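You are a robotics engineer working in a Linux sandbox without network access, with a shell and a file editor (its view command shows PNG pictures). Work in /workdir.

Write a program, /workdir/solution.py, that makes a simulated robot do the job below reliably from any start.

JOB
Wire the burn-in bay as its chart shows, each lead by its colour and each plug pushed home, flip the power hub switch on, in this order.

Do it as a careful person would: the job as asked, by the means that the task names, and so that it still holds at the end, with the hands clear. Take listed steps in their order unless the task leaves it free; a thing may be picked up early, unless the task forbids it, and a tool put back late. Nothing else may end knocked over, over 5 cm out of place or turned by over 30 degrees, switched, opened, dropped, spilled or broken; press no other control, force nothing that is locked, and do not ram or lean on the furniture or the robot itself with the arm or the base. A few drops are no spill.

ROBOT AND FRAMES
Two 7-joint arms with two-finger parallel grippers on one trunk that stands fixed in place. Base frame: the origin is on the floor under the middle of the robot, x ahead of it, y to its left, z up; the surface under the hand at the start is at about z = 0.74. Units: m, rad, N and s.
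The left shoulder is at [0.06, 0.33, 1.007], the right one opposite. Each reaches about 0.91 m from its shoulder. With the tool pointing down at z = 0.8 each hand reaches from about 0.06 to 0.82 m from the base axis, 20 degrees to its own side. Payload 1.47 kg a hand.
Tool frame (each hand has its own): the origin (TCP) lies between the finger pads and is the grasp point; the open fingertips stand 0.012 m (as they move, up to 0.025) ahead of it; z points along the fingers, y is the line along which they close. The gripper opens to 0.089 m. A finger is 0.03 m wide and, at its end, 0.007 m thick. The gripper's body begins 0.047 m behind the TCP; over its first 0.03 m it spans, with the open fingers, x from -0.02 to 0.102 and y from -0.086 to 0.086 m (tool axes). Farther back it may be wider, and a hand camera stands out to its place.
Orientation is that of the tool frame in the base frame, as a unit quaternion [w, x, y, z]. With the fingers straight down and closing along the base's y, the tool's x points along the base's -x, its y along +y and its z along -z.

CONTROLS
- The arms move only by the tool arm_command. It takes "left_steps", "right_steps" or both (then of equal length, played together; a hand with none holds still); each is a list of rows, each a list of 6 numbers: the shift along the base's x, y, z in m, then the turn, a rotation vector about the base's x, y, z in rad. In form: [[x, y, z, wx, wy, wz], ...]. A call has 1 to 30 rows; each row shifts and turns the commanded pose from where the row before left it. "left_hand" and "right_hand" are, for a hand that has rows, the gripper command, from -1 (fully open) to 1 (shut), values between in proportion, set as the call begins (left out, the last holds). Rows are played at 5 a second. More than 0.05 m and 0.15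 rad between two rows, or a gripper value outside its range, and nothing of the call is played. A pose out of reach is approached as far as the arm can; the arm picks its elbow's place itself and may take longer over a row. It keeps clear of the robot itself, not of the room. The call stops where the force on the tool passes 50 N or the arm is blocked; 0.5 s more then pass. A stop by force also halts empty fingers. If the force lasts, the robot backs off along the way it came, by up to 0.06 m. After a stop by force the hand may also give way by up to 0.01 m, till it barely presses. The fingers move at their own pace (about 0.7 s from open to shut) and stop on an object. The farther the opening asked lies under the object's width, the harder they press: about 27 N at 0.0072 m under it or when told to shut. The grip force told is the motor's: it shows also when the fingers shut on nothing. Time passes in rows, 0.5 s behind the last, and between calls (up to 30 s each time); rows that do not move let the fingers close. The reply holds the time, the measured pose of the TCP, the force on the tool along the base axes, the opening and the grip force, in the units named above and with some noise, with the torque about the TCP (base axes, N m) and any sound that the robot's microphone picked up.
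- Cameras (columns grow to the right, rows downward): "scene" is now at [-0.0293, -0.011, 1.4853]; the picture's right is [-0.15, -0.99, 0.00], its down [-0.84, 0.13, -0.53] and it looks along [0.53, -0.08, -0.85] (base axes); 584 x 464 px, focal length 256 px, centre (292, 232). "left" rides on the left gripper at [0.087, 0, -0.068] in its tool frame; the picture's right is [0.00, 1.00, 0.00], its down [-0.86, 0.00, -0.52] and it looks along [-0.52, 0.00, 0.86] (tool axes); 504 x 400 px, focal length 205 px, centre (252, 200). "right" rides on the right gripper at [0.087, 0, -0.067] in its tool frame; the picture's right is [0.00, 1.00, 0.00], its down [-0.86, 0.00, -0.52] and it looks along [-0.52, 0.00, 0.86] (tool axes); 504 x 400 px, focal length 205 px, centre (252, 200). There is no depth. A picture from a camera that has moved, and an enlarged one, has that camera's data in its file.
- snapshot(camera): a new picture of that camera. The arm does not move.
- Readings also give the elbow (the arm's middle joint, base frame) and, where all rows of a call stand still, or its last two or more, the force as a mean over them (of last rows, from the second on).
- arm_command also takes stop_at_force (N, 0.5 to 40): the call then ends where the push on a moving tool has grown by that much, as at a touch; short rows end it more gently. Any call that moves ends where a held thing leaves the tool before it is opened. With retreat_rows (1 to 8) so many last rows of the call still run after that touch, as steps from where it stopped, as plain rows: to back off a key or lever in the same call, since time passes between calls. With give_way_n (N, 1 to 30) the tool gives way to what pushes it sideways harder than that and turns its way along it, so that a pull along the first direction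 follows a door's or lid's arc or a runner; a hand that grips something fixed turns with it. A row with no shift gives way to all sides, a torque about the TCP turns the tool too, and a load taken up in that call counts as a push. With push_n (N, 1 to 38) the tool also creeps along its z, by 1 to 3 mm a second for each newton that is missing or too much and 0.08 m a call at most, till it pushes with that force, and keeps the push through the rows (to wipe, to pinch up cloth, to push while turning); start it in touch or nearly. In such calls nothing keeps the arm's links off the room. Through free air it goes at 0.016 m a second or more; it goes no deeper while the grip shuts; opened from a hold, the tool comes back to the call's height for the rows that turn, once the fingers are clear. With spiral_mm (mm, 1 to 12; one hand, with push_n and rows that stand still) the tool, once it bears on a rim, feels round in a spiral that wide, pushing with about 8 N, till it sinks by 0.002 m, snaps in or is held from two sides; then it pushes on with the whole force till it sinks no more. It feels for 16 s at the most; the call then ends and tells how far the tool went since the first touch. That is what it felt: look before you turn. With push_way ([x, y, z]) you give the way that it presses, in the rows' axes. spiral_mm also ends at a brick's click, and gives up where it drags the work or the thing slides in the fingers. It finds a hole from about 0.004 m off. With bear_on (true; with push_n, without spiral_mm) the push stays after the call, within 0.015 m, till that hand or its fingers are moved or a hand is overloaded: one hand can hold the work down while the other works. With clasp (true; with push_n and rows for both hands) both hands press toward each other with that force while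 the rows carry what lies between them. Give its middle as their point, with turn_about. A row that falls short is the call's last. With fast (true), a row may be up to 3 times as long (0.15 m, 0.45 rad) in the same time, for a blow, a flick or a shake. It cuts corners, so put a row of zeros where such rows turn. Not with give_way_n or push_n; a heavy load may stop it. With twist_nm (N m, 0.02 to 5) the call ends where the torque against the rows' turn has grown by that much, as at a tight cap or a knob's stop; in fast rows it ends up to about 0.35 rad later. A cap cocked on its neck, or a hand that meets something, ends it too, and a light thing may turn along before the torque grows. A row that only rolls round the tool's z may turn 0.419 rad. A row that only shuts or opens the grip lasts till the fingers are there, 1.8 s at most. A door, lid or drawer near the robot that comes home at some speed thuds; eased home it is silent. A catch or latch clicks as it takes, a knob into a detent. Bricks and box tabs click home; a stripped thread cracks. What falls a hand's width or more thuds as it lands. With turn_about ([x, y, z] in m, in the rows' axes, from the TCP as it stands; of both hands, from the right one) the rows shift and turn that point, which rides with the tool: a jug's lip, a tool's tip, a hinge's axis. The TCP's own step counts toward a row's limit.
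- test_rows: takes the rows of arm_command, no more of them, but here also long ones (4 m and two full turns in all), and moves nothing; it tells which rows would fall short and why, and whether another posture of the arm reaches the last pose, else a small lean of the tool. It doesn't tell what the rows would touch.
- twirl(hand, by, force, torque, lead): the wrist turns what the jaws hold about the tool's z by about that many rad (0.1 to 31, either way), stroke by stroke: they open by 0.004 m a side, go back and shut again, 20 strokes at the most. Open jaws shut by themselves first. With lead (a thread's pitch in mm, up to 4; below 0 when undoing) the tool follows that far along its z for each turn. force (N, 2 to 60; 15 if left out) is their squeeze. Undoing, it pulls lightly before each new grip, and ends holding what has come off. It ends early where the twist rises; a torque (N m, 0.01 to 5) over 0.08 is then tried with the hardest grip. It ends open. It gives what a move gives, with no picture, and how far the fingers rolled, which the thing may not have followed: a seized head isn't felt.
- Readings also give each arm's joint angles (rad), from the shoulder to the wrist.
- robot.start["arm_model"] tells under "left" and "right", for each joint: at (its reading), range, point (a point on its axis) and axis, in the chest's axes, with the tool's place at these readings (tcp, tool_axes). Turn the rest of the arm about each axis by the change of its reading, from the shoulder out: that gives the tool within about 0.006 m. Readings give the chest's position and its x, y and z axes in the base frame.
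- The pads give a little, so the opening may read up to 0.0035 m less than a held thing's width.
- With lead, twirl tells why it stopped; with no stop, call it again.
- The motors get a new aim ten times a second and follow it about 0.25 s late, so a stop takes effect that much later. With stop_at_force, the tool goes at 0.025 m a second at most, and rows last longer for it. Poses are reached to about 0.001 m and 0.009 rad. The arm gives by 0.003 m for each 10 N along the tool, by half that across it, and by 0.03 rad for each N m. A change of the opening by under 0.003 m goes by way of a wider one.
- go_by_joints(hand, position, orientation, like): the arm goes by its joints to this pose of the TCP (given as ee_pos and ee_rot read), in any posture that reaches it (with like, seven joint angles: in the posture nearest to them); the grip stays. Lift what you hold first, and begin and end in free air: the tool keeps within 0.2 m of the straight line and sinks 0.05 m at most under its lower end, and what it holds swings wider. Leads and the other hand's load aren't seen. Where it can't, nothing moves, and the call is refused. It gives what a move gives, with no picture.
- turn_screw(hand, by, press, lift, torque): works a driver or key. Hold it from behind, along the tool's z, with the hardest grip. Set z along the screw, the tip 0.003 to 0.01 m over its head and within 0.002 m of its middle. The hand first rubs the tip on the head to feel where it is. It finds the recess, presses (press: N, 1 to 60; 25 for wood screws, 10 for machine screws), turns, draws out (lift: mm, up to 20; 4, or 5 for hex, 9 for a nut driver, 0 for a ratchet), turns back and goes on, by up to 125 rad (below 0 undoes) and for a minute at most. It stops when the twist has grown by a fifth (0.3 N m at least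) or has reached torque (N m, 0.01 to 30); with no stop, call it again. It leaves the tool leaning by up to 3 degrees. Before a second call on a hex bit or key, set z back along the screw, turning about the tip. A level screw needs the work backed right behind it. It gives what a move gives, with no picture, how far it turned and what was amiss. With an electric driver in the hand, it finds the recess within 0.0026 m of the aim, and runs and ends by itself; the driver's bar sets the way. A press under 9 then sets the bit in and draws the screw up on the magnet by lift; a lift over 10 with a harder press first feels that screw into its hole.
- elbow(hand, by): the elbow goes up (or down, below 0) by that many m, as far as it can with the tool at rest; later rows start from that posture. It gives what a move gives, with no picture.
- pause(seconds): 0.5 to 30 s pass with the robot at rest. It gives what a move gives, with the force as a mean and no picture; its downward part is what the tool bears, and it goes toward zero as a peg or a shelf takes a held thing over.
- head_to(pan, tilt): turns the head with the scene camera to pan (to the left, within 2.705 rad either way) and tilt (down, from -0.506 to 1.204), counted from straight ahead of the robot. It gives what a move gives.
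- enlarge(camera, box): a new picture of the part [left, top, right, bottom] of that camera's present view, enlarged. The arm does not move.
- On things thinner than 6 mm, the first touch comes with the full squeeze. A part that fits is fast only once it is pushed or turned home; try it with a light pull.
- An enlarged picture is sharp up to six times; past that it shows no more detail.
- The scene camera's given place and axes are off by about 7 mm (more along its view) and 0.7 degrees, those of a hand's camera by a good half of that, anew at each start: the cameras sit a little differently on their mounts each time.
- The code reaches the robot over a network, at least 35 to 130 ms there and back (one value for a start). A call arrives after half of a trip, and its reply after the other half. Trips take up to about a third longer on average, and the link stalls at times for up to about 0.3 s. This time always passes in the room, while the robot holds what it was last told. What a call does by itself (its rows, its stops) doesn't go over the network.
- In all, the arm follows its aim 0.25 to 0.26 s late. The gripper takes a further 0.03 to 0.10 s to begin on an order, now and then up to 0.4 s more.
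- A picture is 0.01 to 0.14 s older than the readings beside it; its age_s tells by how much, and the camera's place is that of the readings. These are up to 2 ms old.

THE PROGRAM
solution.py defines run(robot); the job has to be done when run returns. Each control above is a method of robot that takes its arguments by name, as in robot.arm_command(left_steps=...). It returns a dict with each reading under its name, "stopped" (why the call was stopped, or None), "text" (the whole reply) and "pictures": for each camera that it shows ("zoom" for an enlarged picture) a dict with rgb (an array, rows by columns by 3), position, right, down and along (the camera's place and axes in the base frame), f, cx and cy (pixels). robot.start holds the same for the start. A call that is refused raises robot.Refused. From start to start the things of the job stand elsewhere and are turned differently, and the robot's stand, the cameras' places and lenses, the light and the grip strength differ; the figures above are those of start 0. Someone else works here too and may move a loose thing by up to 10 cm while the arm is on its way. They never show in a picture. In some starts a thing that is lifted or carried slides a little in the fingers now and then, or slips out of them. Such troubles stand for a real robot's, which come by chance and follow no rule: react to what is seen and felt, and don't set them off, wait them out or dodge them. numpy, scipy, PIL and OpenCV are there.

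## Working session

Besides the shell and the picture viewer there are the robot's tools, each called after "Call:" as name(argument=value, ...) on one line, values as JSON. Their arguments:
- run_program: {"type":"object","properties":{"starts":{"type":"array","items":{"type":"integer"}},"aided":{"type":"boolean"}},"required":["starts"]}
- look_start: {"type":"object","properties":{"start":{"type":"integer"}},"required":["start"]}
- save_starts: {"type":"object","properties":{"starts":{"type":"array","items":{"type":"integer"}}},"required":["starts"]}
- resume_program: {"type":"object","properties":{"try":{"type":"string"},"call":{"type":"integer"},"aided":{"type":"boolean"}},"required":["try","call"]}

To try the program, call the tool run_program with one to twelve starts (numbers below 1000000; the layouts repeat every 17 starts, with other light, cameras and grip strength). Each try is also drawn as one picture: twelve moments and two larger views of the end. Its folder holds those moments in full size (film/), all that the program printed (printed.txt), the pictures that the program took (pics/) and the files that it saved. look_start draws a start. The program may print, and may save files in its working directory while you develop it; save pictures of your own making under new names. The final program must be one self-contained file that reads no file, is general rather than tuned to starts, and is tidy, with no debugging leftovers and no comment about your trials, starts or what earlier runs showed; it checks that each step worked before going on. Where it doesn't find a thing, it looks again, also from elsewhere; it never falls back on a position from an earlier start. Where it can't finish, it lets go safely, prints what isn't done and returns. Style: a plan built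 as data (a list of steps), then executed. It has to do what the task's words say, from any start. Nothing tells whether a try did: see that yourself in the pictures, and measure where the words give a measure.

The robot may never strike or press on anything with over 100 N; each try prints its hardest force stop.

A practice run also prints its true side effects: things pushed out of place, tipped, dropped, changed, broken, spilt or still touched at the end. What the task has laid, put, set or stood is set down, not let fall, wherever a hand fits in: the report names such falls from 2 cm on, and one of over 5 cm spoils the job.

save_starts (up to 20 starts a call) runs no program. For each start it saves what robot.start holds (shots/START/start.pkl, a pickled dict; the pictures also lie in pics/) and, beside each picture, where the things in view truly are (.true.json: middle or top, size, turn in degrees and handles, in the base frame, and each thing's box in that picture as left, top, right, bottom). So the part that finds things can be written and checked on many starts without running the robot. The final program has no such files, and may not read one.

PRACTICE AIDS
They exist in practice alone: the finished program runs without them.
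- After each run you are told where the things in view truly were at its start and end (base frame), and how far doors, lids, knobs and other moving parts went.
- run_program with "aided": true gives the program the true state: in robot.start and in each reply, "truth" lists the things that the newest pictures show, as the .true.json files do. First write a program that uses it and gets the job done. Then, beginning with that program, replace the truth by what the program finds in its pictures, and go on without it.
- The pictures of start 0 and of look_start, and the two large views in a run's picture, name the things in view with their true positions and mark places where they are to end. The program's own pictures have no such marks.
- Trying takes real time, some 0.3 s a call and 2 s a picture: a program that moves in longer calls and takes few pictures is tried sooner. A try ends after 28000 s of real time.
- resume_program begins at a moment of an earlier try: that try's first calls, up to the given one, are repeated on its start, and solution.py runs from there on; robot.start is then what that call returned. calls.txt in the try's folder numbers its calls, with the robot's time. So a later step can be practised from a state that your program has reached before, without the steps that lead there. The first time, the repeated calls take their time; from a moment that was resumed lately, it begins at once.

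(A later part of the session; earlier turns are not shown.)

```bash
cd /workdir && cat dev/src/d_job.py | head -430
```

```text
# --------------------------------------------------------------------------------- the job

HEAD_POSES = ((-0.15, 0.95), (0.25, 0.9), (-0.5, 0.9), (0.0, 0.65), (0.7, 0.8), (-0.9, 0.8))
# Views of the sockets for a hand camera: the hand's yaw and forward tilt, the view's heading.
CALIBRATION_VIEWS = ((2.5, 0.2, -0.45), (1.2, 0.45, -0.2), (-1.2, 0.45, 0.2), (-2.5, 0.2, 0.45))
CALIBRATION_SPOT = {"left": 0.2, "right": 0.03}

# Heights of the TCP over the bench.
TRAVEL_HEIGHT, LOOK_HEIGHT, CARRY_HEIGHT, TOW_HEIGHT = 0.19, 0.12, 0.070, 0.045
GRIP_HEIGHT, SKIM_HEIGHT = FINGER_REACH + 0.0015, FINGER_REACH + 0.0005
STAND_OFF = 0.11  # a carried plug is turned and lined up this far from the sockets
SNAG_FORCE = 5.0  # less than it takes to pull a seated plug out
TRIES = 12

# How the fingers get round a plug: where they land along it, and how far they are open.
Approach = namedtuple("Approach", "clutter ahead opening")


def shifted(frame, forward, left=0.0):
    return frame @ Frame([forward, left, 0], np.eye(3))


def gripper_points(opening):
    """Points on the outside of the fingers and under the gripper's body, in the hand's frame."""
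    profile = ((-FINGER_REACH, FINGER_THICKNESS), (-0.010, 0.013), (0.012, 0.021), (0.030, 0.032))
    fingers = [(x, side * (opening / 2 + share * outward), z) for z, outward in profile
               for x in np.linspace(-1, 1, 5) * FINGER_WIDTH / 2 for side in (-1, 1) for share in (0, 0.5, 1)]
    return np.r_[fingers, box_corners(np.linspace(-0.02, 0.102, 11), np.linspace(-0.08, 0.08, 11), [0.047])]


class Job:
    """What is known of the bay, and the steps that wire it."""

    def __init__(self, robot):
        self.rig = Rig(robot)
        self.arms = list(self.rig.arms.values())
        self.bay, self.bench, self.sightings, self.wiring = None, (BENCH_GUESS, 0.01), [], {}
        self.seated, self.setbacks = {}, []

    @property
    def level(self):
        return self.bay.origin[2] - SOCKET_HEIGHT

    def over(self, place, height):
        return np.array([place[0], place[1], self.level + height])

    def clear_hands(self):
        for arm in self.arms:
            if self.bay:
                arm.rise(self.level + TRAVEL_HEIGHT)
            arm.park()

    def aim_head(self, pose):
        self.rig.call("head_to", pan=pose[0], tilt=pose[1])
        return self.rig.snapshot("scene")

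    def hover(self, arm, place, yaw, opening):
        """Brings the upright hand to rest over a place."""
        for other in self.arms:
            if other is not arm:
                other.park()
        arm.rise(self.level + TRAVEL_HEIGHT)
        if not (arm.travel(self.over(place, TRAVEL_HEIGHT), [yaw, 0, 0])
                and arm.move(self.over(place, LOOK_HEIGHT), gap=opening, rest=3)):
            raise Trouble("the hand did not get there")

    def survey(self):
        self.clear_hands()
        corners = self.bay.out(box_corners((0.0, -0.38), (0.47, -0.32), [-SOCKET_HEIGHT]))
        return BenchMap(self.rig.close_up("scene", corners), self.bay, self.seated)

    def look_down(self, arm, frame, xs, ys):
        picture = self.rig.close_up(arm.side, frame.out(box_corners(xs, ys, [0])))
        return BenchMap(picture, self.bay, self.seated)

    # ------------------------------------------------------------------ finding one's way

    def sight(self, picture, bay, depth_range):
        """Adds the sockets that a picture shows to the calibration. False if too few fit."""
        depths = np.arange(-depth_range, depth_range + 0.001, 0.006)
        found = find_sockets(picture, match_socket_row(picture, bay, depths, 0.03, 0.04)[1], 0.003)
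        if len(found) < (9 if picture.camera == "scene" else 4):
            return False
        bay, errors, misses = adjust(self.sightings + [(picture, found)], bay, self.rig.errors, self.bench)
        if max(misses) > 0.0012:
            return False
        self.sightings.append((picture, found))
        self.bay, self.rig.errors = bay, errors
        return True

    def find_bay(self):
        self.clear_hands()
        for pose in HEAD_POSES:
            for guess in bay_guesses(self.aim_head(pose)):
                row = self.rig.close_up("scene", guess.out([[0, 0.44, 0], [0, -0.22, 0]]))
                if self.sight(row, guess, 0.0):
                    self.head_pose = pose
                    return
        raise Trouble("no row of sockets is in sight")

    def read_wiring(self):
        poses = [self.head_pose] + list(HEAD_POSES)
        for pose in poses:
            view = self.aim_head(pose)
            for pixels in blobs(picture_blue(view), 60):
                middle = view.on_level(pixels.mean(0), self.level + 0.18)
                if self.bay.into(middle)[0] > 0.05:
                    around = middle + self.bay.axes[:, 1] * [[0.25], [-0.27]]
                    self.wiring = dict(read_chart(self.rig.close_up("scene", around)) or ())
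                    if self.wiring:
                        self.aim_head(self.head_pose)
                        return
        raise Trouble("the chart cannot be read")

    def calibrate(self, side):
        """Finds how a hand's camera sits, from views of the sockets with the hand turned."""
        arm, good = self.rig.arms[side], set()
        arm.move(gap=0.0)
        for (along, distance), view in product(((0.0, 0.23), (-0.06, 0.26), (0.05, 0.21)), CALIBRATION_VIEWS):
            yaw, tilt, look = view
            target = self.bay.out([0, CALIBRATION_SPOT[side] + along, 0])
            ahead = (self.bay.yaw + arm.bearing(target)) / 2
            axes = turn(ahead, -tilt) @ turn(yaw)
            place = target - turn(ahead + look, 0.85)[:, 0] * distance - axes @ self.rig.mounts[side].origin
            place[2] = max(place[2], self.level + 0.15)
            if view not in good and arm.travel(place, angles_of(axes)) and arm.move(rest=3):
                picture = self.rig.close_up(side, target + self.bay.axes[:, 1] * [[0.15], [-0.15]])
                if self.sight(picture, self.bay, 0.012 if good else 0.036):
                    good.add(view)
        self.clear_hands()
        if len(good) < 3:
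            raise Trouble(f"the {side} camera does not see the sockets")

    def feel_bench(self):
        """Touches a bare spot of the bench, which fixes its height and that of the sockets."""
        arm, bench = self.rig.arms["left"], self.survey()
        spots = [shifted(self.bay, x, y) for x, y in product((-0.12, -0.18, -0.24, -0.3), np.arange(0.1, 0.42, 0.03))]
        for spot in sorted(spots, key=lambda spot: bench.area(bench.any, spot, (-0.04, 0.04), (-0.03, 0.03)))[:6]:
            if arm.reaches(spot.origin, spot.yaw):
                self.hover(arm, spot.origin, spot.yaw, 0.012)
                arm.move(self.over(spot.origin, FINGER_REACH + 0.016))
                touched = not arm.move(self.over(spot.origin, FINGER_REACH - 0.006), step=0.001, stop_at_force=3)
                level = arm.hand.origin[2] - FINGER_REACH
                trace("level", touched, level, self.level, arm.read("wrist_force"))
                arm.rise(self.level + LOOK_HEIGHT)
                if touched and abs(level - self.level) < 0.003:
                    self.bench = (level, 0.0001)
                    self.bay, self.rig.errors, _ = adjust(self.sightings, self.bay, self.rig.errors, self.bench)
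                    return
        raise Trouble("the bench is not where the cameras see it")

    # ---------------------------------------------------------------------- choosing a plug

    def fits(self, grip, opening):
        """Whether the hand can come down on this frame without touching anything fixed."""
        hand = Frame(self.over(grip.origin, GRIP_HEIGHT), turn(grip.yaw))
        x, y, z = self.bay.into(hand.out(gripper_points(opening))).T
        solids = [BOARD, DEVICES, KNOB, SIDE_WALL] + [seated_solid(socket) for socket in self.seated]
        return not any(np.any((x > xs[0] - 0.003) & (x < xs[1] + 0.003) & (y > ys[0] - 0.003)
                              & (y < ys[1] + 0.003) & (z < zs[1] + 0.003)) for xs, ys, zs in solids)

    def can_fetch(self, arm, plug, socket, opening):
        grip = shifted(plug, -GRIP_BACK)
        return (arm.reaches(grip.origin, grip.yaw) and self.fits(grip, opening)
                and arm.reaches(self.bay.out([-GRIP_BACK, socket.along, 0]), self.bay.yaw))

    def setbacks_at(self, place):
        return sum(np.linalg.norm((place - other)[:2]) < 0.015 for other in self.setbacks)

    def find_plugs(self, colour, shape):
        """Surveys the bench with the head camera, else with a hand camera from several places."""
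        bench = self.survey()
        posts = [(arm, self.bay.out([x, y, 0])) for x in (-0.16, -0.3)
                 for arm, ys in zip(self.arms, ((0.36, 0.18), (0.0, -0.16))) for y in ys]
        while True:
            plugs = [found for found in bench.plugs(colour, shape) if self.setbacks_at(found[1].origin) < 6]
            if plugs:
                return bench, plugs
            if not posts:
                raise Trouble(f"no loose {colour} plug is in sight")
            arm, place = posts.pop(0)
            self.clear_hands()
            if arm.travel(self.over(place, TRAVEL_HEIGHT), [arm.bearing(place) + 2.6 * arm.sign, 0, 0]):
                arm.move(gap=MAX_GAP, rest=3)
                bench = BenchMap(self.rig.snapshot(arm.side), self.bay, self.seated)

    def choose(self, bench, plugs, sockets, shape):
        """The handiest of the likely plugs, the socket for it and the arm."""
        likeliest = [plug for _, plug in plugs[:len(sockets)]]

        def cost(choice):
            (score, plug), socket, arm = choice
            others = [other for other in likeliest if other is not plug]
            on_left = sum(plug.into(other.origin)[1] for other in others) < 0
            crossed = on_left != (socket.along == max(s.along for s in sockets))
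            offsets = [self.bay.into(other.out([-BODY / 2, 0, 0])) - socket_place(socket) for other in others]
            return (2.0 * (not self.can_fetch(arm, plug, socket, shape.width + 0.006))
                    + 2.5 * (plug not in likeliest) - 5 * min(score, 1.1) + self.setbacks_at(plug.origin)
                    + 0.4 * crossed + 0.8 * sum(x > -0.09 and abs(y) < 0.045 for x, y, _ in offsets)
                    + bench.under_fingers(shifted(plug, -GRIP_BACK), shape.width + 0.008, shape.width + 0.012) / 200
                    + np.linalg.norm(self.bay.out(socket_place(socket)) - arm.shoulder))

        (_, plug), socket, arm = min(product(plugs, sockets, self.arms), key=cost)
        return plug, socket, arm

    def look_closely(self, arm, colour, shape, plug):
        """Measures a plug from over it, following it if it has been moved."""
        for _ in range(3):
            self.hover(arm, plug.out([-GRIP_BACK, 0, 0]), plug.yaw, shape.width + 0.012)
            bench = self.look_down(arm, plug, (-0.065, 0.065), (-0.06, 0.06))
            likely = [seen for score, seen in bench.plugs(colour, shape) if score > 0.95]
            for seen in sorted(likely, key=lambda seen: np.linalg.norm(seen.origin - plug.origin)):
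                seen, filled = fit_plug(bench.picture, colour, shape, seen, (0.004, 0.004, 0.0005, 0.15, 0.01))
                if filled > 0.85:
                    break
            else:
                self.setbacks += [plug.origin] * 2
                raise Trouble("no plug lies where one seemed to")
            settled = np.linalg.norm(seen.origin - plug.origin) < 0.02 and abs(wrap(seen.yaw - plug.yaw)) < 0.5
            plug = seen
            if settled or not arm.reaches(plug.origin, plug.yaw):
                break
        return bench, plug

    def plan_approach(self, bench, arm, shape, plug):
        """Where the fingers can land clear of other leads, to slide along the plug from there."""
        options = []
        for ahead, room in product(np.arange(-0.04, 0.051, 0.005), (0.011, 0.006)):
            opening, grip = shape.width + room, shifted(plug, -GRIP_BACK)
            landing = shifted(grip, ahead)
            if self.fits(grip, opening) and self.fits(landing, opening) and arm.reaches(landing.origin, grip.yaw):
                clutter = max(0.0, bench.under_fingers(landing, shape.width, opening) - 4)
                options.append((clutter + abs(ahead) * (200 if ahead > 0 else 500) - 200 * room,
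                                Approach(clutter, ahead, opening)))
        return min(options)[1] if options else None

    # ---------------------------------------------------------------------- handling a plug

    def land(self, arm, frame, opening, height):
        """Comes down on a frame with the fingers open."""
        yaw = arm.angles[0] + wrap(frame.yaw - arm.angles[0])
        arm.move(self.over(frame.origin, LOOK_HEIGHT - 0.03), [yaw, 0, 0], gap=opening, rest=1)
        arm.tuck_elbow()
        if arm.move(self.over(frame.origin, height + 0.008), step=0.006, stop_at_force=6):
            arm.move(self.over(frame.origin, height), step=0.002, stop_at_force=5)
        if arm.hand.origin[2] > self.level + height + 0.0045:
            raise Trouble("the fingers came down on something")

    def lift_off(self, arm):
        """Takes the open fingers up, and shakes off a cable that hangs on them."""
        for _ in range(3):
            start = arm.place
            if arm.rise(self.level + LOOK_HEIGHT, step=0.01, stop_at_force=SNAG_FORCE - 1):
                return
            arm.move(start, step=0.01, stop_at_force=SNAG_FORCE)
            arm.move(gap=arm.gap + 0.008, rest=3)

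    def put_down(self, arm):
        """Lowers whatever the fingers hold onto the bench and lets go of it."""
        if arm.place[2] > self.level + LOOK_HEIGHT - 0.002:
            return
        if arm.gap > 0.001 and arm.read("finger_force") > 8:
            arm.move(self.over(arm.place, min(GRIP_HEIGHT, arm.place[2] - self.level)), step=0.004, stop_at_force=4)
            arm.move(gap=arm.gap + 0.008, rest=3)
        self.lift_off(arm)

    def in_fingers(self, arm, colour, shape, guess, spreads):
        """Measures a plug that lies between the fingers."""
        picture = self.rig.close_up(arm.side, guess.out(box_corners((-0.04, 0.02), (-0.02, 0.02), [0])))
        fingers = [arm.hand.out(box_corners((-FINGER_WIDTH / 2, FINGER_WIDTH / 2),
                                            (side * (arm.gap / 2 - 0.0007), side * 0.03), (-FINGER_REACH, 0.01)))
                   for side in (-1, 1)]
        seen, filled = fit_plug(picture, colour, shape, guess, spreads, fingers)
        change = guess.inverse() @ seen
        trace("hold", change.origin * 1000, np.degrees(angles_of(change.axes)), filled)
        if filled < 0.75:
            raise Trouble("the plug is not between the fingers")
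        return seen

    def grasp(self, arm, colour, shape, plug, approach):
        """Closes the fingers on a plug; returns its frame in the hand."""
        grip = shifted(plug, -GRIP_BACK)
        if abs(approach.ahead) < 0.001:
            self.land(arm, grip, approach.opening, GRIP_HEIGHT)
        else:
            self.land(arm, shifted(grip, approach.ahead), approach.opening, SKIM_HEIGHT)
            for _ in range(3):
                arm.move(self.over(grip.origin, arm.place[2] - self.level), step=0.004, rest=1, stop_at_force=6)
                plug = self.in_fingers(arm, colour, shape, plug, (0.008, 0.002, 0.0005, 0.1, 0.02))
                grip = Frame(plug.out([-GRIP_BACK, 0, 0]), grip.axes)
                if abs(arm.hand.into(grip.origin)[0]) < 0.002 or not self.fits(grip, approach.opening):
                    break
        arm.move(gap=0.0, rest=4)
        if arm.gap > shape.width + 0.0017:
            arm.move(gap=approach.opening + 0.006, rest=2)
            arm.move(self.over(arm.place, FINGER_REACH + CABLE + 0.0005), rest=1)
            arm.move(gap=0.0, rest=4)
        held = Frame(arm.hand.into(plug.origin) * [1, 0, 1], np.eye(3))
        trace("grasped", arm.gap, held.origin * 1000)
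        if abs(arm.gap - shape.width) > 0.0017 or not -0.002 < held.origin[0] - GRIP_BACK < 0.012:
            raise Trouble("the fingers do not hold the plug squarely")
        return held

    def carry(self, arm, socket, height):
        """Takes the held plug low over the bench to a place in front of its socket."""
        out = self.bay.into(self.over(arm.place, CARRY_HEIGHT))
        out[0] = min(out[0], -STAND_OFF)
        route = [(self.over(arm.place, CARRY_HEIGHT), arm.angles), (self.bay.out(out), arm.angles),
                 (self.bay.out([-STAND_OFF, socket.along, height]), [self.bay.yaw, 0, 0])]
        for place, angles in route:
            if not arm.move(place, angles, step=0.01, stop_at_force=SNAG_FORCE):
                raise Trouble("the plug was held back or lost on the way")
        arm.tuck_elbow()
        arm.move(rest=2)

    def push_home(self, arm, shape, held, socket):
        """Feels the held plug into its socket and pushes until it snaps in."""
        way, angles = self.bay.axes[:, 0], [self.bay.yaw, 0, 0]
        home = self.bay.out([shape.tip, socket.along, 0]) - self.bay.axes @ held.out([shape.tip, 0, 0])
        for spiral in (4, 8):
            if not arm.move(home - way * (shape.tip + 0.006), angles, step=0.01, rest=1, stop_at_force=8):
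                arm.shift(-way * 0.003)
            heard = len(self.rig.sounds)
            arm.move(home + way * 0.005, step=0.002, stop_at_force=6)
            trace("touch", (arm.hand.origin - home) * 1000, arm.read("elbow"))
            arm.move(rest=4, push_n=18, push_way=floats(way), spiral_mm=spiral)
            trace("pushed", (arm.hand.origin - home) * 1000, self.rig.sounds[heard:], self.rig.reply["stopped"])
            if any("snap" in sound for sound in self.rig.sounds[heard:]):
                return
            arm.shift(-way * (shape.tip + 0.005), step=0.003)
        arm.move(home - way * (STAND_OFF - GRIP_BACK), angles)
        raise Trouble("the plug did not snap in")

    def release(self, arm, shape):
        arm.move(gap=shape.width + 0.009, rest=3)
        self.lift_off(arm)

    def fetch(self, arm, colour, shape, plug, socket, approach):
        """Picks a plug up and seats it."""
        held = self.grasp(arm, colour, shape, plug, approach)
        self.carry(arm, socket, -held.origin[2])
        seen = self.in_fingers(arm, colour, shape, arm.hand @ held, (0.002, 0.0005, 0.002, 0.01, 0.1))
        self.push_home(arm, shape, arm.hand.inverse() @ seen, socket)
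        self.seated[socket] = colour
        self.release(arm, shape)

    # -------------------------------------------------------------- freeing a plug by its cable

    def pinches(self, bench, colour, plug):
        """Places to pinch a plug's cable, best first: (cable length to the plug, frame, arm)."""
        points, found = bench.trace(colour, plug), []
        for index in range(4, min(len(points) - 3, 70)):
            way = points[index - 3] - points[index + 3]
            grip = Frame(points[index], turn(np.arctan2(way[1], way[0])))
            length = 0.004 * index + BOOT + BODY / 2
            doubt = (bench.under_fingers(grip, 0.008, 0.018) / 100 + length + 0.3 * self.setbacks_at(grip.origin)
                     + 1 - bench.values(bench.masks[colour], points[index - 3:index + 4]).mean())
            for arm, flip in product(self.arms, (0, np.pi)):
                hand = grip @ Frame(np.zeros(3), turn(flip))
                if arm.reaches(hand.origin, hand.yaw) and self.fits(hand, 0.02):
                    found.append((doubt + 0.02 * abs(wrap(hand.yaw - arm.bearing(hand.origin)))
                                  + 0.2 * np.linalg.norm(hand.origin - arm.shoulder), length, hand, arm))
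        return [pinch[1:] for pinch in sorted(found, key=lambda pinch: pinch[0])]

    def tow_goal(self, bench, colour, plug, socket, length, grip, arm):
        """Where to take a pinched cable so that its plug can be fetched.

        The plug either keeps its place relative to the pinch or trails behind it; the goal
        should do for both.
        """
        middle, others, goals = plug.out([-BODY / 2, 0, 0]), bench.others(colour), []
        for yaw, pull in product(np.arange(16) * np.pi / 8, (0.05, 0.08, 0.12, 0.17, 0.23)):
            goal = grip.origin + heading(yaw) * pull
            x, y, _ = self.bay.into(goal)
            if not (-0.33 < x < -0.1 and -0.18 < y < 0.46 and arm.reaches(goal, grip.yaw)):
                continue
            slack = length - np.linalg.norm((middle - goal)[:2])
            way = np.arctan2(*(middle - goal)[1::-1])
            trailed = plug if slack > 0 else Frame(middle + heading(way) * (slack + BODY / 2), turn(way))
            cost = 3 * pull + np.linalg.norm(goal - self.bay.out(socket_place(socket)))
            for end in (Frame(plug.origin + goal - grip.origin, plug.axes), trailed):
                cost += (1.5 * (not any(self.can_fetch(other, end, socket, 0.07) for other in self.arms))
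                         + 0.3 * self.setbacks_at(end.origin) + bench.area(others, end, (-0.04, 0.02), (-0.025, 0.025)) / 800)
            goals.append((cost, goal))
        return min(goals, key=lambda goal: goal[0])[1] if goals else None

    def tow(self, bench, colour, plug, socket):
        """Drags a plug that cannot be taken where it lies into the open, by its cable."""
        for length, grip, arm in self.pinches(bench, colour, plug)[:60]:
            goal = self.tow_goal(bench, colour, plug, socket, length, grip, arm)
            if goal is not None:
                break
        else:
            raise Trouble("the cable offers no hold")
        self.setbacks.append(grip.origin)
        self.hover(arm, grip.origin, grip.yaw, 0.016)
        close, offsets = self.look_down(arm, grip, (-0.04, 0.04), (-0.05, 0.05)), np.arange(-0.012, 0.0121, 0.0005)
        areas = np.array([close.area(close.masks[colour], grip, (-0.008, 0.008), (y - 0.003, y + 0.003))
                          for y in offsets]) - 500 * np.abs(offsets)
        grip = shifted(grip, 0, offsets[np.argmax(areas)])
        trace("tow", length, grip.origin, grip.yaw, arm.side, goal, areas.max(), offsets[np.argmax(areas)])
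        if areas.max() < 25 or not self.fits(grip, 0.014):
            raise Trouble("the cable is not where it was")
        self.land(arm, grip, 0.014, SKIM_HEIGHT)
        arm.move(gap=0.0, rest=4)
        trace("pinch", arm.gap, arm.hand.origin)
        if not 0.001 < arm.gap < CABLE + 0.0015:
            raise Trouble("the fingers do not hold the cable alone")
        if arm.move(self.over(arm.place, TOW_HEIGHT), step=0.01, stop_at_force=SNAG_FORCE):
            arm.move(self.over(goal, TOW_HEIGHT), step=0.01, stop_at_force=SNAG_FORCE)

    # ------------------------------------------------------------------------ wiring a lead

    def plug_in(self, colour, sockets):
        """Seats one more plug of a lead, or else makes one easier to get at."""
        shape = SHAPES[sockets[0].kind]
        bench, plugs = self.find_plugs(colour, shape)
        plug, socket, arm = self.choose(bench, plugs, sockets, shape)
        setbacks = self.setbacks_at(plug.origin)
        self.setbacks.append(plug.origin)
        trace(colour, len(plugs), plug.origin, np.degrees(plug.yaw), socket.name, arm.side, setbacks)
        if setbacks % 3 != 2 and self.can_fetch(arm, plug, socket, shape.width):
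            close, plug = self.look_closely(arm, colour, shape, plug)
            approach = self.plan_approach(close, arm, shape, plug)
            trace("seen", plug.origin, np.degrees(plug.yaw), approach and np.array(approach))
            if approach and self.can_fetch(arm, plug, socket, approach.opening):
                return self.fetch(arm, colour, shape, plug, socket, approach)
        return self.tow(bench, colour, plug, socket)
```

```bash
cd /workdir && cat dev/src/d_job.py | tail -n +431; cat dev/debug.py; cat dev/log.sh
```

```text
    def wire(self, colour):
        self.setbacks = []
        for _ in range(TRIES):
            empty = [socket for socket in self.wiring[colour] if socket not in self.seated]
            if not empty:
                return
            try:
                self.plug_in(colour, empty)
            except Trouble as trouble:
                print(f"{colour} lead: {trouble}")
            for arm in self.arms:
                self.put_down(arm)

    def stick_out(self, socket):
        """How far a plug is short of home in a socket; None if it is not in it."""
        home = self.bay @ Frame(socket_place(socket), np.eye(3))
        picture = self.rig.close_up("scene", home.out(box_corners((-0.05, 0.01), (-0.03, 0.03), [0])))
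        seen, filled = fit_plug(picture, self.seated[socket], SHAPES[socket.kind], home,
                                (0.004, 0.001, 0.0002, 0.03, 0.02))
        trace("check", socket.name, home.into(seen.origin) * 1000, filled)
        return -home.into(seen.origin)[0] if filled > 0.6 else None

    def press_in(self, socket, short):
        """Takes hold of a plug that has come partly out and pushes it home again."""
        shape, way = SHAPES[socket.kind], self.bay.axes[:, 0]
        grip = self.bay.out([-GRIP_BACK - short, socket.along, GRIP_HEIGHT - shape.height / 2])
        arm = min(self.arms, key=lambda arm: np.linalg.norm(grip - arm.shoulder))
        self.hover(arm, grip, self.bay.yaw, shape.width + 0.009)
        if arm.move(grip, step=0.004, stop_at_force=4):
            arm.move(gap=0.0, rest=4)
            arm.shift(way * (short + 0.008), step=0.001, stop_at_force=18)
        self.release(arm, shape)
        self.clear_hands()

    def check_wiring(self):
        """Looks at every plug, and puts right those that are not home."""
        for repairs_left in (3, 2, 1, 0):
            self.clear_hands()
            gaps = {socket: self.stick_out(socket) for socket in self.seated}
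            self.seated = {socket: self.seated[socket] for socket, gap in gaps.items() if gap is not None}
            loose = [socket for socket in self.seated if gaps[socket] > 0.0013]
            faulty = [colour for colour, ends in self.wiring.items()
                      if any(socket in loose or socket not in self.seated for socket in ends)]
            if not faulty:
                return
            if repairs_left:
                for socket in loose:
                    self.press_in(socket, gaps[socket])
                for colour in faulty:
                    self.wire(colour)
        raise Trouble(f"not every plug is home ({', '.join(faulty)})")

    # --------------------------------------------------------------------------- the switch

    def knob_shift(self):
        """How far the red knob stands from OFF toward ON."""
        knob = Frame(self.bay.out(KNOB_OFF), self.bay.axes)
        picture = self.rig.close_up("scene", knob.out(box_corners((-0.03, 0.03), (-0.05, 0.04), [0])))
        ys = np.arange(-0.035, 0.02, 0.0005)
        red = picture.sample(plane_grid(knob, [0, 1, 0], [1, 0, 0], ys, np.arange(-0.015, 0.015, 0.0005)),
                             Colours(picture.rgb).lead("red")).sum(0)
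        trace("knob", red.sum(), -red @ ys / red.sum())
        if red.sum() < 200:
            raise Trouble("the knob is not in sight")
        return -red @ ys / red.sum()

    def switch_on(self):
        arm, shift = self.rig.arms["right"], self.knob_shift()
        for force in (8, 15, 25):
            beside = KNOB_OFF + [0, (KNOB_THICKNESS + FINGER_WIDTH) / 2, FINGER_REACH - 0.004]
            start = self.bay.out(beside + [0, 0.008 - shift, 0])
            self.hover(arm, start, self.bay.yaw - np.pi / 2, 0.0)
            if arm.move(start, step=0.004, stop_at_force=5):
                arm.move(self.bay.out(beside - [0, KNOB_TRAVEL + 0.003, 0]), step=0.002, stop_at_force=force)
                trace("switch", self.bay.into(arm.hand.origin) - beside, self.rig.sounds[-2:], arm.read("wrist_force"))
                arm.shift(self.bay.axes[:, 1] * 0.005)
            self.clear_hands()
            shift = self.knob_shift()
            if shift > KNOB_TRAVEL - 0.003:
                return
        raise Trouble("the knob does not go to ON")


Step = namedtuple("Step", "name action arguments")
PLAN = [
    Step("find the bay", Job.find_bay, ()),
    Step("read the chart", Job.read_wiring, ()),
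    *[Step(f"calibrate the {side} camera", Job.calibrate, (side,)) for side in ("right", "left")],
    Step("feel the bench's height", Job.feel_bench, ()),
    *[Step(f"wire the {colour} lead", Job.wire, (colour,)) for colour in HUES],
    Step("check that every plug is home", Job.check_wiring, ()),
    Step("switch the power hub on", Job.switch_on, ()),
]


def run(robot):
    job = Job(robot)
    for index, step in enumerate(PLAN):
        try:
            step.action(job, *step.arguments)
        except Trouble as trouble:
            print(f"Stopped: {trouble}. Not done: {'; '.join(s.name for s in PLAN[index:])}.")
            break
    else:
        print("The bay is wired and the power hub is on.")
    job.clear_hands()


import time as _time
np.set_printoptions(precision=3, suppress=True, linewidth=200)
_T0=_time.time();_N=[0,0.0]
def trace(*a):
    print(f"[{_N[0]} {_time.time()-_T0:.0f}s]",*[round(float(x),4) if isinstance(x,(float,np.floating)) else x for x in a])
_call=Rig.call
def _c(self,control,**k):
    r=_call(self,control,**k);_N[0]+=1
    if r.get('stopped') and 'stop_at_force' not in k: trace('STOPPED',control,r['stopped'])
    elif r.get('stopped') and k['stop_at_force'] not in (6,): trace('stop',k['stop_at_force'],r['stopped'][:90])
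    for l in r.get('text','').splitlines():
        if ('heard' in l and 'snap' not in l) or 'leant' in l or 'short' in l: trace('TEXT',l[:200])
    if 'truth' in r and control in('enlarge',) and k['camera']!='scene':
        a=self.arms[k['camera']]
        for o in r['truth']:
            if o['name'].endswith('plug') and np.linalg.norm((np.array(o['centre'])-a.hand.origin)[:2])<0.02:
                tip={'p':.009,'y':.013,'g':.013}.get(o['name'][0],.01);y=np.radians(o['yaw']+90)
                sh=np.array(o['centre'])+heading(y)*(0.038-tip)/2
                trace('  true',o['name'],sh,round(np.degrees(wrap(y))),o['tilt'],'in hand',a.hand.into(sh)*1000)
    return r
Rig.call=_c
_sight=Job.sight
def _s(self,picture,bay,d):
    ok=_sight(self,picture,bay,d)
    trace('sight',picture.camera,ok,len(self.sightings[-1][1]) if ok else '',self.bay and self.bay.origin*1000,self.rig.errors[picture.camera]*1000);return ok
Job.sight=_s
grep -v "STOPPED arm_command stopped in row . (.* hand): it sank" $1/printed.txt | sed -e 's/stopped in row \([0-9]*\) ([a-z]* hand): /r\1 /; s/; the commanded pose is now the measured one//; s/it sank and bears again, or is held from two sides/sank/; s/the force on the tool changed by as much as was asked.*/force/; s/  */ /g; s/np.float64//; s/array//' | cut -c1-170
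```

Call:
run_program(starts=[1,12,7,14], aided=true)

```text
start 1: the program ran to its end; ended at 1073 s after 545 calls; force stops 0; side effects: none; picture: runs/009_start1/film.png
truly, at the start (base frame, m): purple usb lead middle [0.462, 0.147, 0.742]; purple plug middle [0.461, 0.05, 0.744], turned -168.0 degrees; purple plug middle [0.5, 0.059, 0.744], turned -168.0 degrees; yellow network lead middle [0.372, -0.003, 0.743]; yellow plug middle [0.353, -0.119, 0.746], turned -179.0 degrees; yellow plug middle [0.393, -0.118, 0.746], turned -179.0 degrees; green network lead middle [0.44, -0.333, 0.743]; green plug middle [0.442, -0.186, 0.746], turned -6.0 degrees; green plug middle [0.48, -0.191, 0.746], turned -8.0 degrees; red power lead middle [0.351, 0.092, 0.744]; red plug middle [0.295, -0.035, 0.746], turned 165.0 degrees; red plug middle [0.336, -0.039, 0.747], turned 162.0 degrees; orange power lead middle [0.396, -0.331, 0.744]; orange plug middle [0.358, -0.216, 0.746], turned 10.0 degrees; orange plug middle [0.391, -0.222, 0.746], turned 15.0 degrees; power hub switch middle [0.647, -0.172, 0.813], slid to 0.0 (shut 0.0, open 0.016)
truly, at the end (base frame, m): purple usb lead middle [0.488, 0.182, 0.765]; purple plug middle [0.58, 0.151, 0.778], turned -90.0 degrees; purple plug middle [0.58, 0.212, 0.779], turned -90.0 degrees; yellow network lead middle [0.469, 0.069, 0.76]; yellow plug middle [0.582, 0.022, 0.778], turned -90.0 degrees; yellow plug middle [0.582, 0.114, 0.778], turned -90.0 degrees; green network lead middle [0.48, -0.218, 0.762]; green plug middle [0.582, -0.05, 0.778], turned -90.0 degrees; green plug middle [0.582, -0.314, 0.778], turned -90.0 degrees; red power lead middle [0.503, -0.086, 0.771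]; red plug middle [0.581, -0.142, 0.778], turned -90.0 degrees; red plug middle [0.58, 0.076, 0.779], turned -88.0 degrees; orange power lead middle [0.476, -0.266, 0.762]; orange plug middle [0.581, -0.218, 0.778], turned -91.0 degrees; orange plug middle [0.58, -0.351, 0.779], turned -91.0 degrees; power hub switch middle [0.647, -0.188, 0.813], slid to 0.016 (shut 0.0, open 0.016)
truly, parts that move: power hub switch slides from 0 (shut) to 16 (open) mm: 0 at the start, 0 to 16 on the way, 16 at the end
1 -0.132  0.746] 103 90 in hand [  19.427    1.728 -114.355]
[488 1104s] seen [ 0.351 -0.133  0.746] 102.9312 [ 0.    -0.     0.023]
[492 1109s] grasped 0.0122 [ 18.095  -0.    -20.973]
[497 1136s]   true red plug [0.503 0.076 0.78 ] 0 89 in hand [ 18.501   0.402 -19.599]
[497 1136s] hold [-0.022  0.474 -0.112] [-0.376  1.954  0.   ] 0.9134
[499 1145s] touch [-9.487  0.424 -0.397] [0.2448, 0.2589, 1.2302]
[500 1151s] STOPPED arm_command stopped in row 5 (left hand): it sank and bears again, or is held from two sides; the commanded pose is now the measured one
[500 1151s] pushed [0.013 0.324 0.203] ['heard: snap'] stopped in row 5 (left hand): it sank and bears again, or is held from two sides; the commanded pose is now the measured one
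[505 1156s] check drive dock USB [ 0.998  0.088 -0.24 ] 0.9761
[506 1157s] check black computer USB [ 0.873  0.16  -0.069] 0.9815
[507 1158s] check black computer NET [ 0.361  0.067 -0.005] 0.9734
[508 1159s] check network switch 1 [ 0.333 -0.11  -0.26 ] 0.9848
[509 1160s] check white computer NET [ 0.091 -0.237 -0.128] 0.9863
[510 1161s] check network switch 3 [-1.308 -0.532 -0.176] 0.9923
[511 1162s] check power hub A [-0.384  0.058  0.058] 0.9855
[512 1163s] check power hub C [-0.512  0.221  0.181] 0.9733
[513 1164s] check white computer 12 V [-0.541  0.038  0.128] 0.9751
[514 1165s] check black computer 12 V [ 0.06  -0.066  0.004] 0.9847
[521 1173s] stop 4.0 stopped in row 2 (right hand): the force on the tool changed by as much as was asked; the 
[522 1174s] stop 5.0 stopped in row 1 (right hand): the force on the tool changed by as much as was asked; the 
[527 1178s] check drive dock USB [ 1.008  0.106 -0.249] 0.9764
[528 1179s] check black computer USB [ 0.88   0.184 -0.065] 0.9818
[529 1180s] check black computer NET [ 0.361  0.074 -0.007] 0.9734
[530 1181s] check network switch 1 [ 0.323 -0.107 -0.258] 0.985
[531 1182s] check white computer NET [ 0.082 -0.233 -0.13 ] 0.9857
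[532 1183s] check network switch 3 [ 0.086  0.126 -0.402] 0.9926
[533 1185s] check power hub A [-0.383  0.041  0.043] 0.9855
[534 1186s] check power hub C [-0.515  0.218  0.185] 0.9729
[535 1187s] check white computer 12 V [-0.535  0.024  0.132] 0.976
[536 1188s] check black computer 12 V [ 0.052 -0.076  0.018] 0.9837
[537 1189s] knob 1950.4979 -0.0014
[541 1194s] TEXT heard: click
[541 1194s] switch [ 0.    -0.015 -0.   ] ['heard: snap', 'heard: click'] [0.3, 5.0, -0.5]
[545 1198s] knob 1951.3881 0.0146
The bay is wired and the power hub is on.

start 12: the program ran to its end; ended at 755 s after 378 calls; force stops 0; side effects: none; picture: runs/009_start12/film.png
truly, at the start (base frame, m): purple usb lead middle [0.532, 0.099, 0.742]; purple plug middle [0.468, 0.027, 0.745], turned 150.0 degrees; purple plug middle [0.503, 0.007, 0.744], turned 150.0 degrees; yellow network lead middle [0.426, 0.037, 0.743]; yellow plug middle [0.449, -0.063, 0.746], turned 177.0 degrees; yellow plug middle [0.489, -0.065, 0.746], turned 177.0 degrees; green network lead middle [0.557, -0.367, 0.742]; green plug middle [0.538, -0.231, 0.746], turned 19.0 degrees; green plug middle [0.576, -0.218, 0.746], turned 19.0 degrees; red power lead middle [0.275, 0.161, 0.742]; red plug middle [0.295, 0.027, 0.746], turned -163.0 degrees; red plug middle [0.333, 0.038, 0.746], turned -163.0 degrees; orange power lead middle [0.378, -0.167, 0.743]; orange plug middle [0.296, -0.085, 0.746], turned 35.0 degrees; orange plug middle [0.329, -0.062, 0.746], turned 35.0 degrees; power hub switch middle [0.647, -0.172, 0.813], slid to 0.0 (shut 0.0, open 0.016)
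truly, at the end (base frame, m): purple usb lead middle [0.498, 0.207, 0.762]; purple plug middle [0.58, 0.151, 0.779], turned -90.0 degrees; purple plug middle [0.58, 0.211, 0.779], turned -89.0 degrees; yellow network lead middle [0.478, 0.039, 0.76]; yellow plug middle [0.582, 0.022, 0.778], turned -90.0 degrees; yellow plug middle [0.582, 0.114, 0.778], turned -90.0 degrees; green network lead middle [0.452, -0.178, 0.755]; green plug middle [0.582, -0.051, 0.778], turned -89.0 degrees; green plug middle [0.582, -0.314, 0.778], turned -90.0 degrees; red power lead middle [0.457, -0.038, 0.76]; red plug middle [0.58, -0.142, 0.779], turned -90.0 degrees; red plug middle [0.581, 0.077, 0.778], turned -90.0 degrees; orange power lead middle [0.538, -0.317, 0.83]; orange plug middle [0.58, -0.351, 0.778], turned 91.0 degrees; orange plug middle [0.58, -0.219, 0.778], turned -87.0 degrees; power hub switch middle [0.647, -0.188, 0.813], slid to 0.016 (shut 0.0, open 0.016)
truly, parts that move: power hub switch slides from 0 (shut) to 16 (open) mm: 0 at the start, 0 to 16 on the way, 16 at the end
 check black computer USB [ 1.03   0.242 -0.433] 0.9841
[320 769s] check black computer NET [ 0.138  0.473 -0.083] 0.9736
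[321 770s] check network switch 1 [ 0.15  -0.154 -0.236] 0.9847
[322 771s] check network switch 3 [-0.103 -0.424 -0.397] 0.9917
[323 773s] check white computer NET [ 0.507 -0.52  -0.308] 0.9808
[324 774s] check power hub A [-7.349 -0.007 -0.055] 0.0
[325 775s] check black computer 12 V [-2.357 -0.101  0.082] 0.9874
[326 776s] check power hub C [-0.131 -0.473  0.049] 0.9703
[327 778s] check white computer 12 V [-1.177  0.068  0.109] 0.9675
[334 791s] stop 4.0 stopped in row 2 (left hand): the force on the tool changed by as much as was asked; the c
[335 791s] stop 5.0 stopped in row 1 (left hand): the force on the tool changed by as much as was asked; the c
[340 797s] red 1 [ 0.517 -0.184  0.746] -50.1099 power hub A right 0
[343 800s]   true red plug [ 0.515 -0.182  0.746] -51 89 in hand [  15.132   -0.138 -113.215]
[343 801s] seen [ 0.515 -0.182  0.746] -50.9902 [ 0.    -0.     0.023]
[347 806s] grasped 0.012 [ 18.208  -0.    -21.698]
[352 816s]   true red plug [ 0.502 -0.143  0.779] 0 89 in hand [ 18.057  -0.52  -21.937]
[352 817s] hold [ 0.628 -0.071  1.391] [ -1.068 -10.553   0.   ] 0.943
[354 824s] touch [-8.834 -0.838  0.542] [0.2368, -0.2962, 1.2432]
[355 830s] STOPPED arm_command stopped in row 5 (right hand): it sank and bears again, or is held from two sides; the commanded pose is now the measured one
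[355 830s] pushed [1.666 0.362 4.142] ['heard: snap'] stopped in row 5 (right hand): it sank and bears again, or is held from two sides; the commanded pose is now the measured one
[360 835s] check drive dock USB [ 1.173  0.508 -0.605] 0.97
[361 839s] check black computer USB [ 1.04   0.35  -0.436] 0.9839
[362 840s] check black computer NET [ 0.138  0.454 -0.092] 0.9744
[363 842s] check network switch 1 [ 0.117 -0.119 -0.237] 0.9847
[364 843s] check network switch 3 [-0.123 -0.427 -0.395] 0.9922
[365 844s] check white computer NET [ 0.499 -0.409 -0.289] 0.9831
[366 845s] check black computer 12 V [-0.075  0.136  0.032] 0.9867
[367 847s] check power hub C [-0.141 -0.462  0.054] 0.9702
[368 848s] check white computer 12 V [-1.171  0.075  0.105] 0.9675
[369 849s] check power hub A [-0.024 -0.069 -0.172] 0.9928
[370 850s] knob 1948.5195 -0.0013
[374 855s] TEXT heard: click
[374 855s] switch [-0.    -0.015  0.001] ['heard: snap', 'heard: click'] [1.1, 6.5, 0.7]
[378 859s] knob 1957.2979 0.0145
The bay is wired and the power hub is on.

start 7: the program ran to its end; ended at 3757 s after 1664 calls; force stops 1, the hardest at 50 N; side effects: none; picture: runs/009_start7/film.png
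truly, at the start (base frame, m): purple usb lead middle [0.489, -0.002, 0.743]; purple plug middle [0.487, -0.082, 0.744], turned 168.0 degrees; purple plug middle [0.527, -0.091, 0.744], turned 168.0 degrees; yellow network lead middle [0.439, 0.066, 0.743]; yellow plug middle [0.41, -0.048, 0.746], turned 175.0 degrees; yellow plug middle [0.45, -0.051, 0.746], turned 175.0 degrees; green network lead middle [0.425, -0.313, 0.743]; green plug middle [0.494, -0.182, 0.746], turned -35.0 degrees; green plug middle [0.526, -0.206, 0.746], turned -35.0 degrees; red power lead middle [0.307, 0.096, 0.743]; red plug middle [0.254, -0.029, 0.746], turned 165.0 degrees; red plug middle [0.293, -0.039, 0.746], turned 165.0 degrees; orange power lead middle [0.262, -0.296, 0.743]; orange plug middle [0.296, -0.186, 0.746], turned -27.0 degrees; orange plug middle [0.332, -0.204, 0.746], turned -27.0 degrees; power hub switch middle [0.597, -0.172, 0.813], slid to 0.0 (shut 0.0, open 0.016)
truly, at the end (base frame, m): purple usb lead middle [0.487, 0.199, 0.759]; purple plug middle [0.53, 0.151, 0.778], turned -91.0 degrees; purple plug middle [0.53, 0.212, 0.779], turned -90.0 degrees; yellow network lead middle [0.468, 0.132, 0.763]; yellow plug middle [0.532, 0.022, 0.778], turned -90.0 degrees; yellow plug middle [0.532, 0.114, 0.778], turned -90.0 degrees; green network lead middle [0.362, -0.142, 0.749]; green plug middle [0.532, -0.05, 0.778], turned -89.0 degrees; green plug middle [0.41, -0.34, 0.747], turned -156.0 degrees; red power lead middle [0.407, -0.032, 0.759]; red plug middle [0.531, -0.142, 0.778], turned -91.0 degrees; red plug middle [0.531, 0.077, 0.779], turned -90.0 degrees; orange power lead middle [0.424, -0.268, 0.76]; orange plug middle [0.531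, -0.218, 0.779], turned -90.0 degrees; orange plug middle [0.531, -0.351, 0.778], turned -91.0 degrees; power hub switch middle [0.597, -0.172, 0.813], slid to 0.0 (shut 0.0, open 0.016)
truly, parts that move: power hub switch slides from 0 (shut) to 16 (open) mm: 0 at the start, 0 to 0 on the way, 0 at the end

[1300 2307s] STOPPED arm_command stopped in row 5 (right hand): it sank and bears again, or is held from two sides; the commanded pose is now the measured one
[1300 2307s] pushed [1.597 0.27  3.667] ['heard: snap'] stopped in row 5 (right hand): it sank and bears again, or is held from two sides; the commanded pose is now the measured one
[1305 2312s] check black computer USB [0.556 0.454 0.006] 0.9837
[1306 2313s] check drive dock USB [ 0.885  0.743 -0.267] 0.9786
[1307 2314s] check black computer NET [ 0.504  0.171 -0.038] 0.9722
[1308 2315s] check network switch 1 [ 0.283  0.109 -0.234] 0.984
[1309 2316s] check network switch 3 [ 0.023 -0.067 -0.373] 0.9913
[1310 2317s] check power hub A [-0.962  0.236  0.173] 0.9948
[1311 2319s] check black computer 12 V [0.209 0.279 0.056] 0.985
[1312 2319s] check white computer 12 V [-0.605  0.352  0.146] 0.9756
[1313 2321s] check power hub C [0.064 0.015 0.07 ] 0.9711
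[1314 2322s] green 1 [ 0.418 -0.353  0.746] -60.1423 white computer NET right 0
[1317 2325s]   true green plug [ 0.415 -0.351  0.747] -66 87 in hand [  16.461   -1.508 -114.119]
green lead: no plug lies where one seemed to
[1320 2331s] green 1 [ 0.418 -0.353  0.746] -60.1423 white computer NET right 3
[1323 2334s]   true green plug [ 0.415 -0.351  0.747] -66 87 in hand [  14.181   -2.079 -113.66 ]
green lead: no plug lies where one seemed to
green lead: no loose green plug is in sight
green lead: no loose green plug is in sight
green lead: no loose green plug is in sight
green lead: no loose green plug is in sight
green lead: no loose green plug is in sight
green lead: no loose green plug is in sight
green lead: no loose green plug is in sight
green lead: no loose green plug is in sight
green lead: no loose green plug is in sight
green lead: no loose green plug is in sight
[1656 2874s] check black computer USB [0.501 0.402 0.   ] 0.9842
[1657 2875s] check drive dock USB [ 0.881  0.74  -0.275] 0.9786
[1658 2877s] check black computer NET [ 0.507  0.168 -0.039] 0.9723
[1659 2878s] check network switch 1 [ 0.288  0.111 -0.24 ] 0.984
[1660 2879s] check network switch 3 [ 0.025 -0.071 -0.374] 0.9912
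[1661 2880s] check power hub A [-0.994  0.253  0.193] 0.9951
[1662 2881s] check black computer 12 V [0.201 0.289 0.064] 0.9849
[1663 2882s] check white computer 12 V [-0.595  0.354  0.152] 0.9753
[1664 2883s] check power hub C [ 0.084 -0.01   0.068] 0.971
Stopped: not every plug is home (green). Not done: check that every plug is home; switch the power hub on.

start 14: the program ran to its end; ended at 1196 s after 621 calls; force stops 0; side effects: none; picture: runs/009_start14/film.png
truly, at the start (base frame, m): purple usb lead middle [0.505, 0.095, 0.742]; purple plug middle [0.491, -0.001, 0.744], turned -177.0 degrees; purple plug middle [0.531, 0.002, 0.744], turned -177.0 degrees; yellow network lead middle [0.409, 0.08, 0.743]; yellow plug middle [0.411, -0.037, 0.746], turned -169.0 degrees; yellow plug middle [0.451, -0.03, 0.746], turned -169.0 degrees; green network lead middle [0.384, -0.327, 0.742]; green plug middle [0.364, -0.179, 0.746], turned -20.0 degrees; green plug middle [0.401, -0.193, 0.746], turned -20.0 degrees; red power lead middle [0.255, 0.157, 0.743]; red plug middle [0.232, 0.023, 0.746], turned 179.0 degrees; red plug middle [0.272, 0.022, 0.746], turned 179.0 degrees; orange power lead middle [0.329, -0.374, 0.743]; orange plug middle [0.281, -0.268, 0.746], turned 14.0 degrees; orange plug middle [0.32, -0.258, 0.746], turned 14.0 degrees; power hub switch middle [0.597, -0.172, 0.813], slid to 0.0 (shut 0.0, open 0.016)
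truly, at the end (base frame, m): purple usb lead middle [0.504, 0.226, 0.763]; purple plug middle [0.53, 0.151, 0.778], turned -92.0 degrees; purple plug middle [0.53, 0.212, 0.779], turned -90.0 degrees; yellow network lead middle [0.419, 0.071, 0.758]; yellow plug middle [0.532, 0.022, 0.778], turned -90.0 degrees; yellow plug middle [0.532, 0.114, 0.778], turned -90.0 degrees; green network lead middle [0.445, -0.12, 0.758]; green plug middle [0.532, -0.049, 0.778], turned -93.0 degrees; green plug middle [0.532, -0.313, 0.778], turned -92.0 degrees; red power lead middle [0.426, 0.02, 0.776]; red plug middle [0.523, -0.046, 0.751], turned -93.0 degrees; red plug middle [0.53, 0.076, 0.779], turned -89.0 degrees; orange power lead middle [0.421, -0.285, 0.761]; orange plug middle [0.531, -0.218, 0.779], turned -90.0 degrees; orange plug middle [0.531, -0.351, 0.778], turned -90.0 degrees; power hub switch middle [0.597, -0.172, 0.813], slid to 0.0 (shut 0.0, open 0.016)
truly, parts that move: power hub switch slides from 0 (shut) to 16 (open) mm: 0 at the start, 0 to 0 on the way, 0 at the end
0.198] 0.986
[515 1062s] check black computer 12 V [ 0.03  -0.072 -0.059] 0.9804
[516 1063s] check white computer 12 V [-0.213 -0.038 -0.041] 0.9714
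[517 1065s] check power hub C [ 0.153  0.017 -0.031] 0.9662
[518 1066s] red 3 [0.363 0.002 0.746] -165.0996 power hub A right 0
red lead: no plug lies where one seemed to
[524 1077s] red 3 [0.363 0.002 0.746] -165.0996 power hub A right 3
red lead: no plug lies where one seemed to
[530 1086s] red 2 [0.419 0.019 0.746] 19.9004 power hub A right 0
red lead: no plug lies where one seemed to
[536 1094s] red 2 [0.419 0.019 0.746] 19.9004 power hub A right 3
red lead: no plug lies where one seemed to
[542 1102s] red 1 [0.475 0.03  0.746] -20.0996 power hub A right 0
red lead: no plug lies where one seemed to
[548 1110s] red 1 [0.475 0.03  0.746] -20.0996 power hub A right 3
red lead: no plug lies where one seemed to
[557 1123s] red 4 [ 0.522 -0.063  0.746] -65.0996 power hub A right 0
[561 1129s] tow 0.188 [ 0.388 -0.05   0.742] 0.5974 right [ 0.323 -0.208  0.742] -0.0 0.0
red lead: the cable is not where it was
[567 1139s] red 4 [ 0.377 -0.061  0.746] -135.0996 power hub A left 0
red lead: no plug lies where one seemed to
[576 1151s] red 4 [ 0.523 -0.064  0.746] -65.0996 power hub A right 1
[580 1158s] tow 0.26 [ 0.356 -0.021  0.742] 0.8218 right [ 0.236 -0.141  0.742] -0.0 0.0
red lead: the cable is not where it was
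[586 1166s] red 4 [0.418 0.001 0.746] -155.0996 power hub A right 0
red lead: no plug lies where one seemed to
[596 1180s] red 4 [ 0.418 -0.02   0.746] 44.9004 power hub A right 0
red lead: no plug lies where one seemed to
[606 1194s] red 5 [ 0.522 -0.063  0.746] -65.0996 power hub A right 2
[610 1201s] tow 0.216 [ 0.361 -0.055  0.742] -0.3942 right [ 0.296 -0.212  0.742] -0.0 0.0
red lead: the cable is not where it was
[613 1204s] check black computer USB [ 0.568  0.428 -0.083] 0.9778
[614 1205s] check drive dock USB [ 1.092  0.424 -0.336] 0.9731
[615 1206s] check black computer NET [ 0.492  0.078 -0.109] 0.9735
[616 1207s] check network switch 1 [ 0.207  0.259 -0.288] 0.9811
[617 1209s] check white computer NET [ 0.144  0.26  -0.065] 0.9795
[618 1210s] check network switch 3 [-0.29   0.362 -0.208] 0.9868
[619 1211s] check black computer 12 V [ 0.037 -0.073 -0.062] 0.9804
[620 1212s] check white computer 12 V [-0.214 -0.039 -0.033] 0.9709
[621 1213s] check power hub C [ 0.163  0.008 -0.032] 0.9661
Stopped: not every plug is home (red). Not done: check that every plug is home; switch the power hub on.
```

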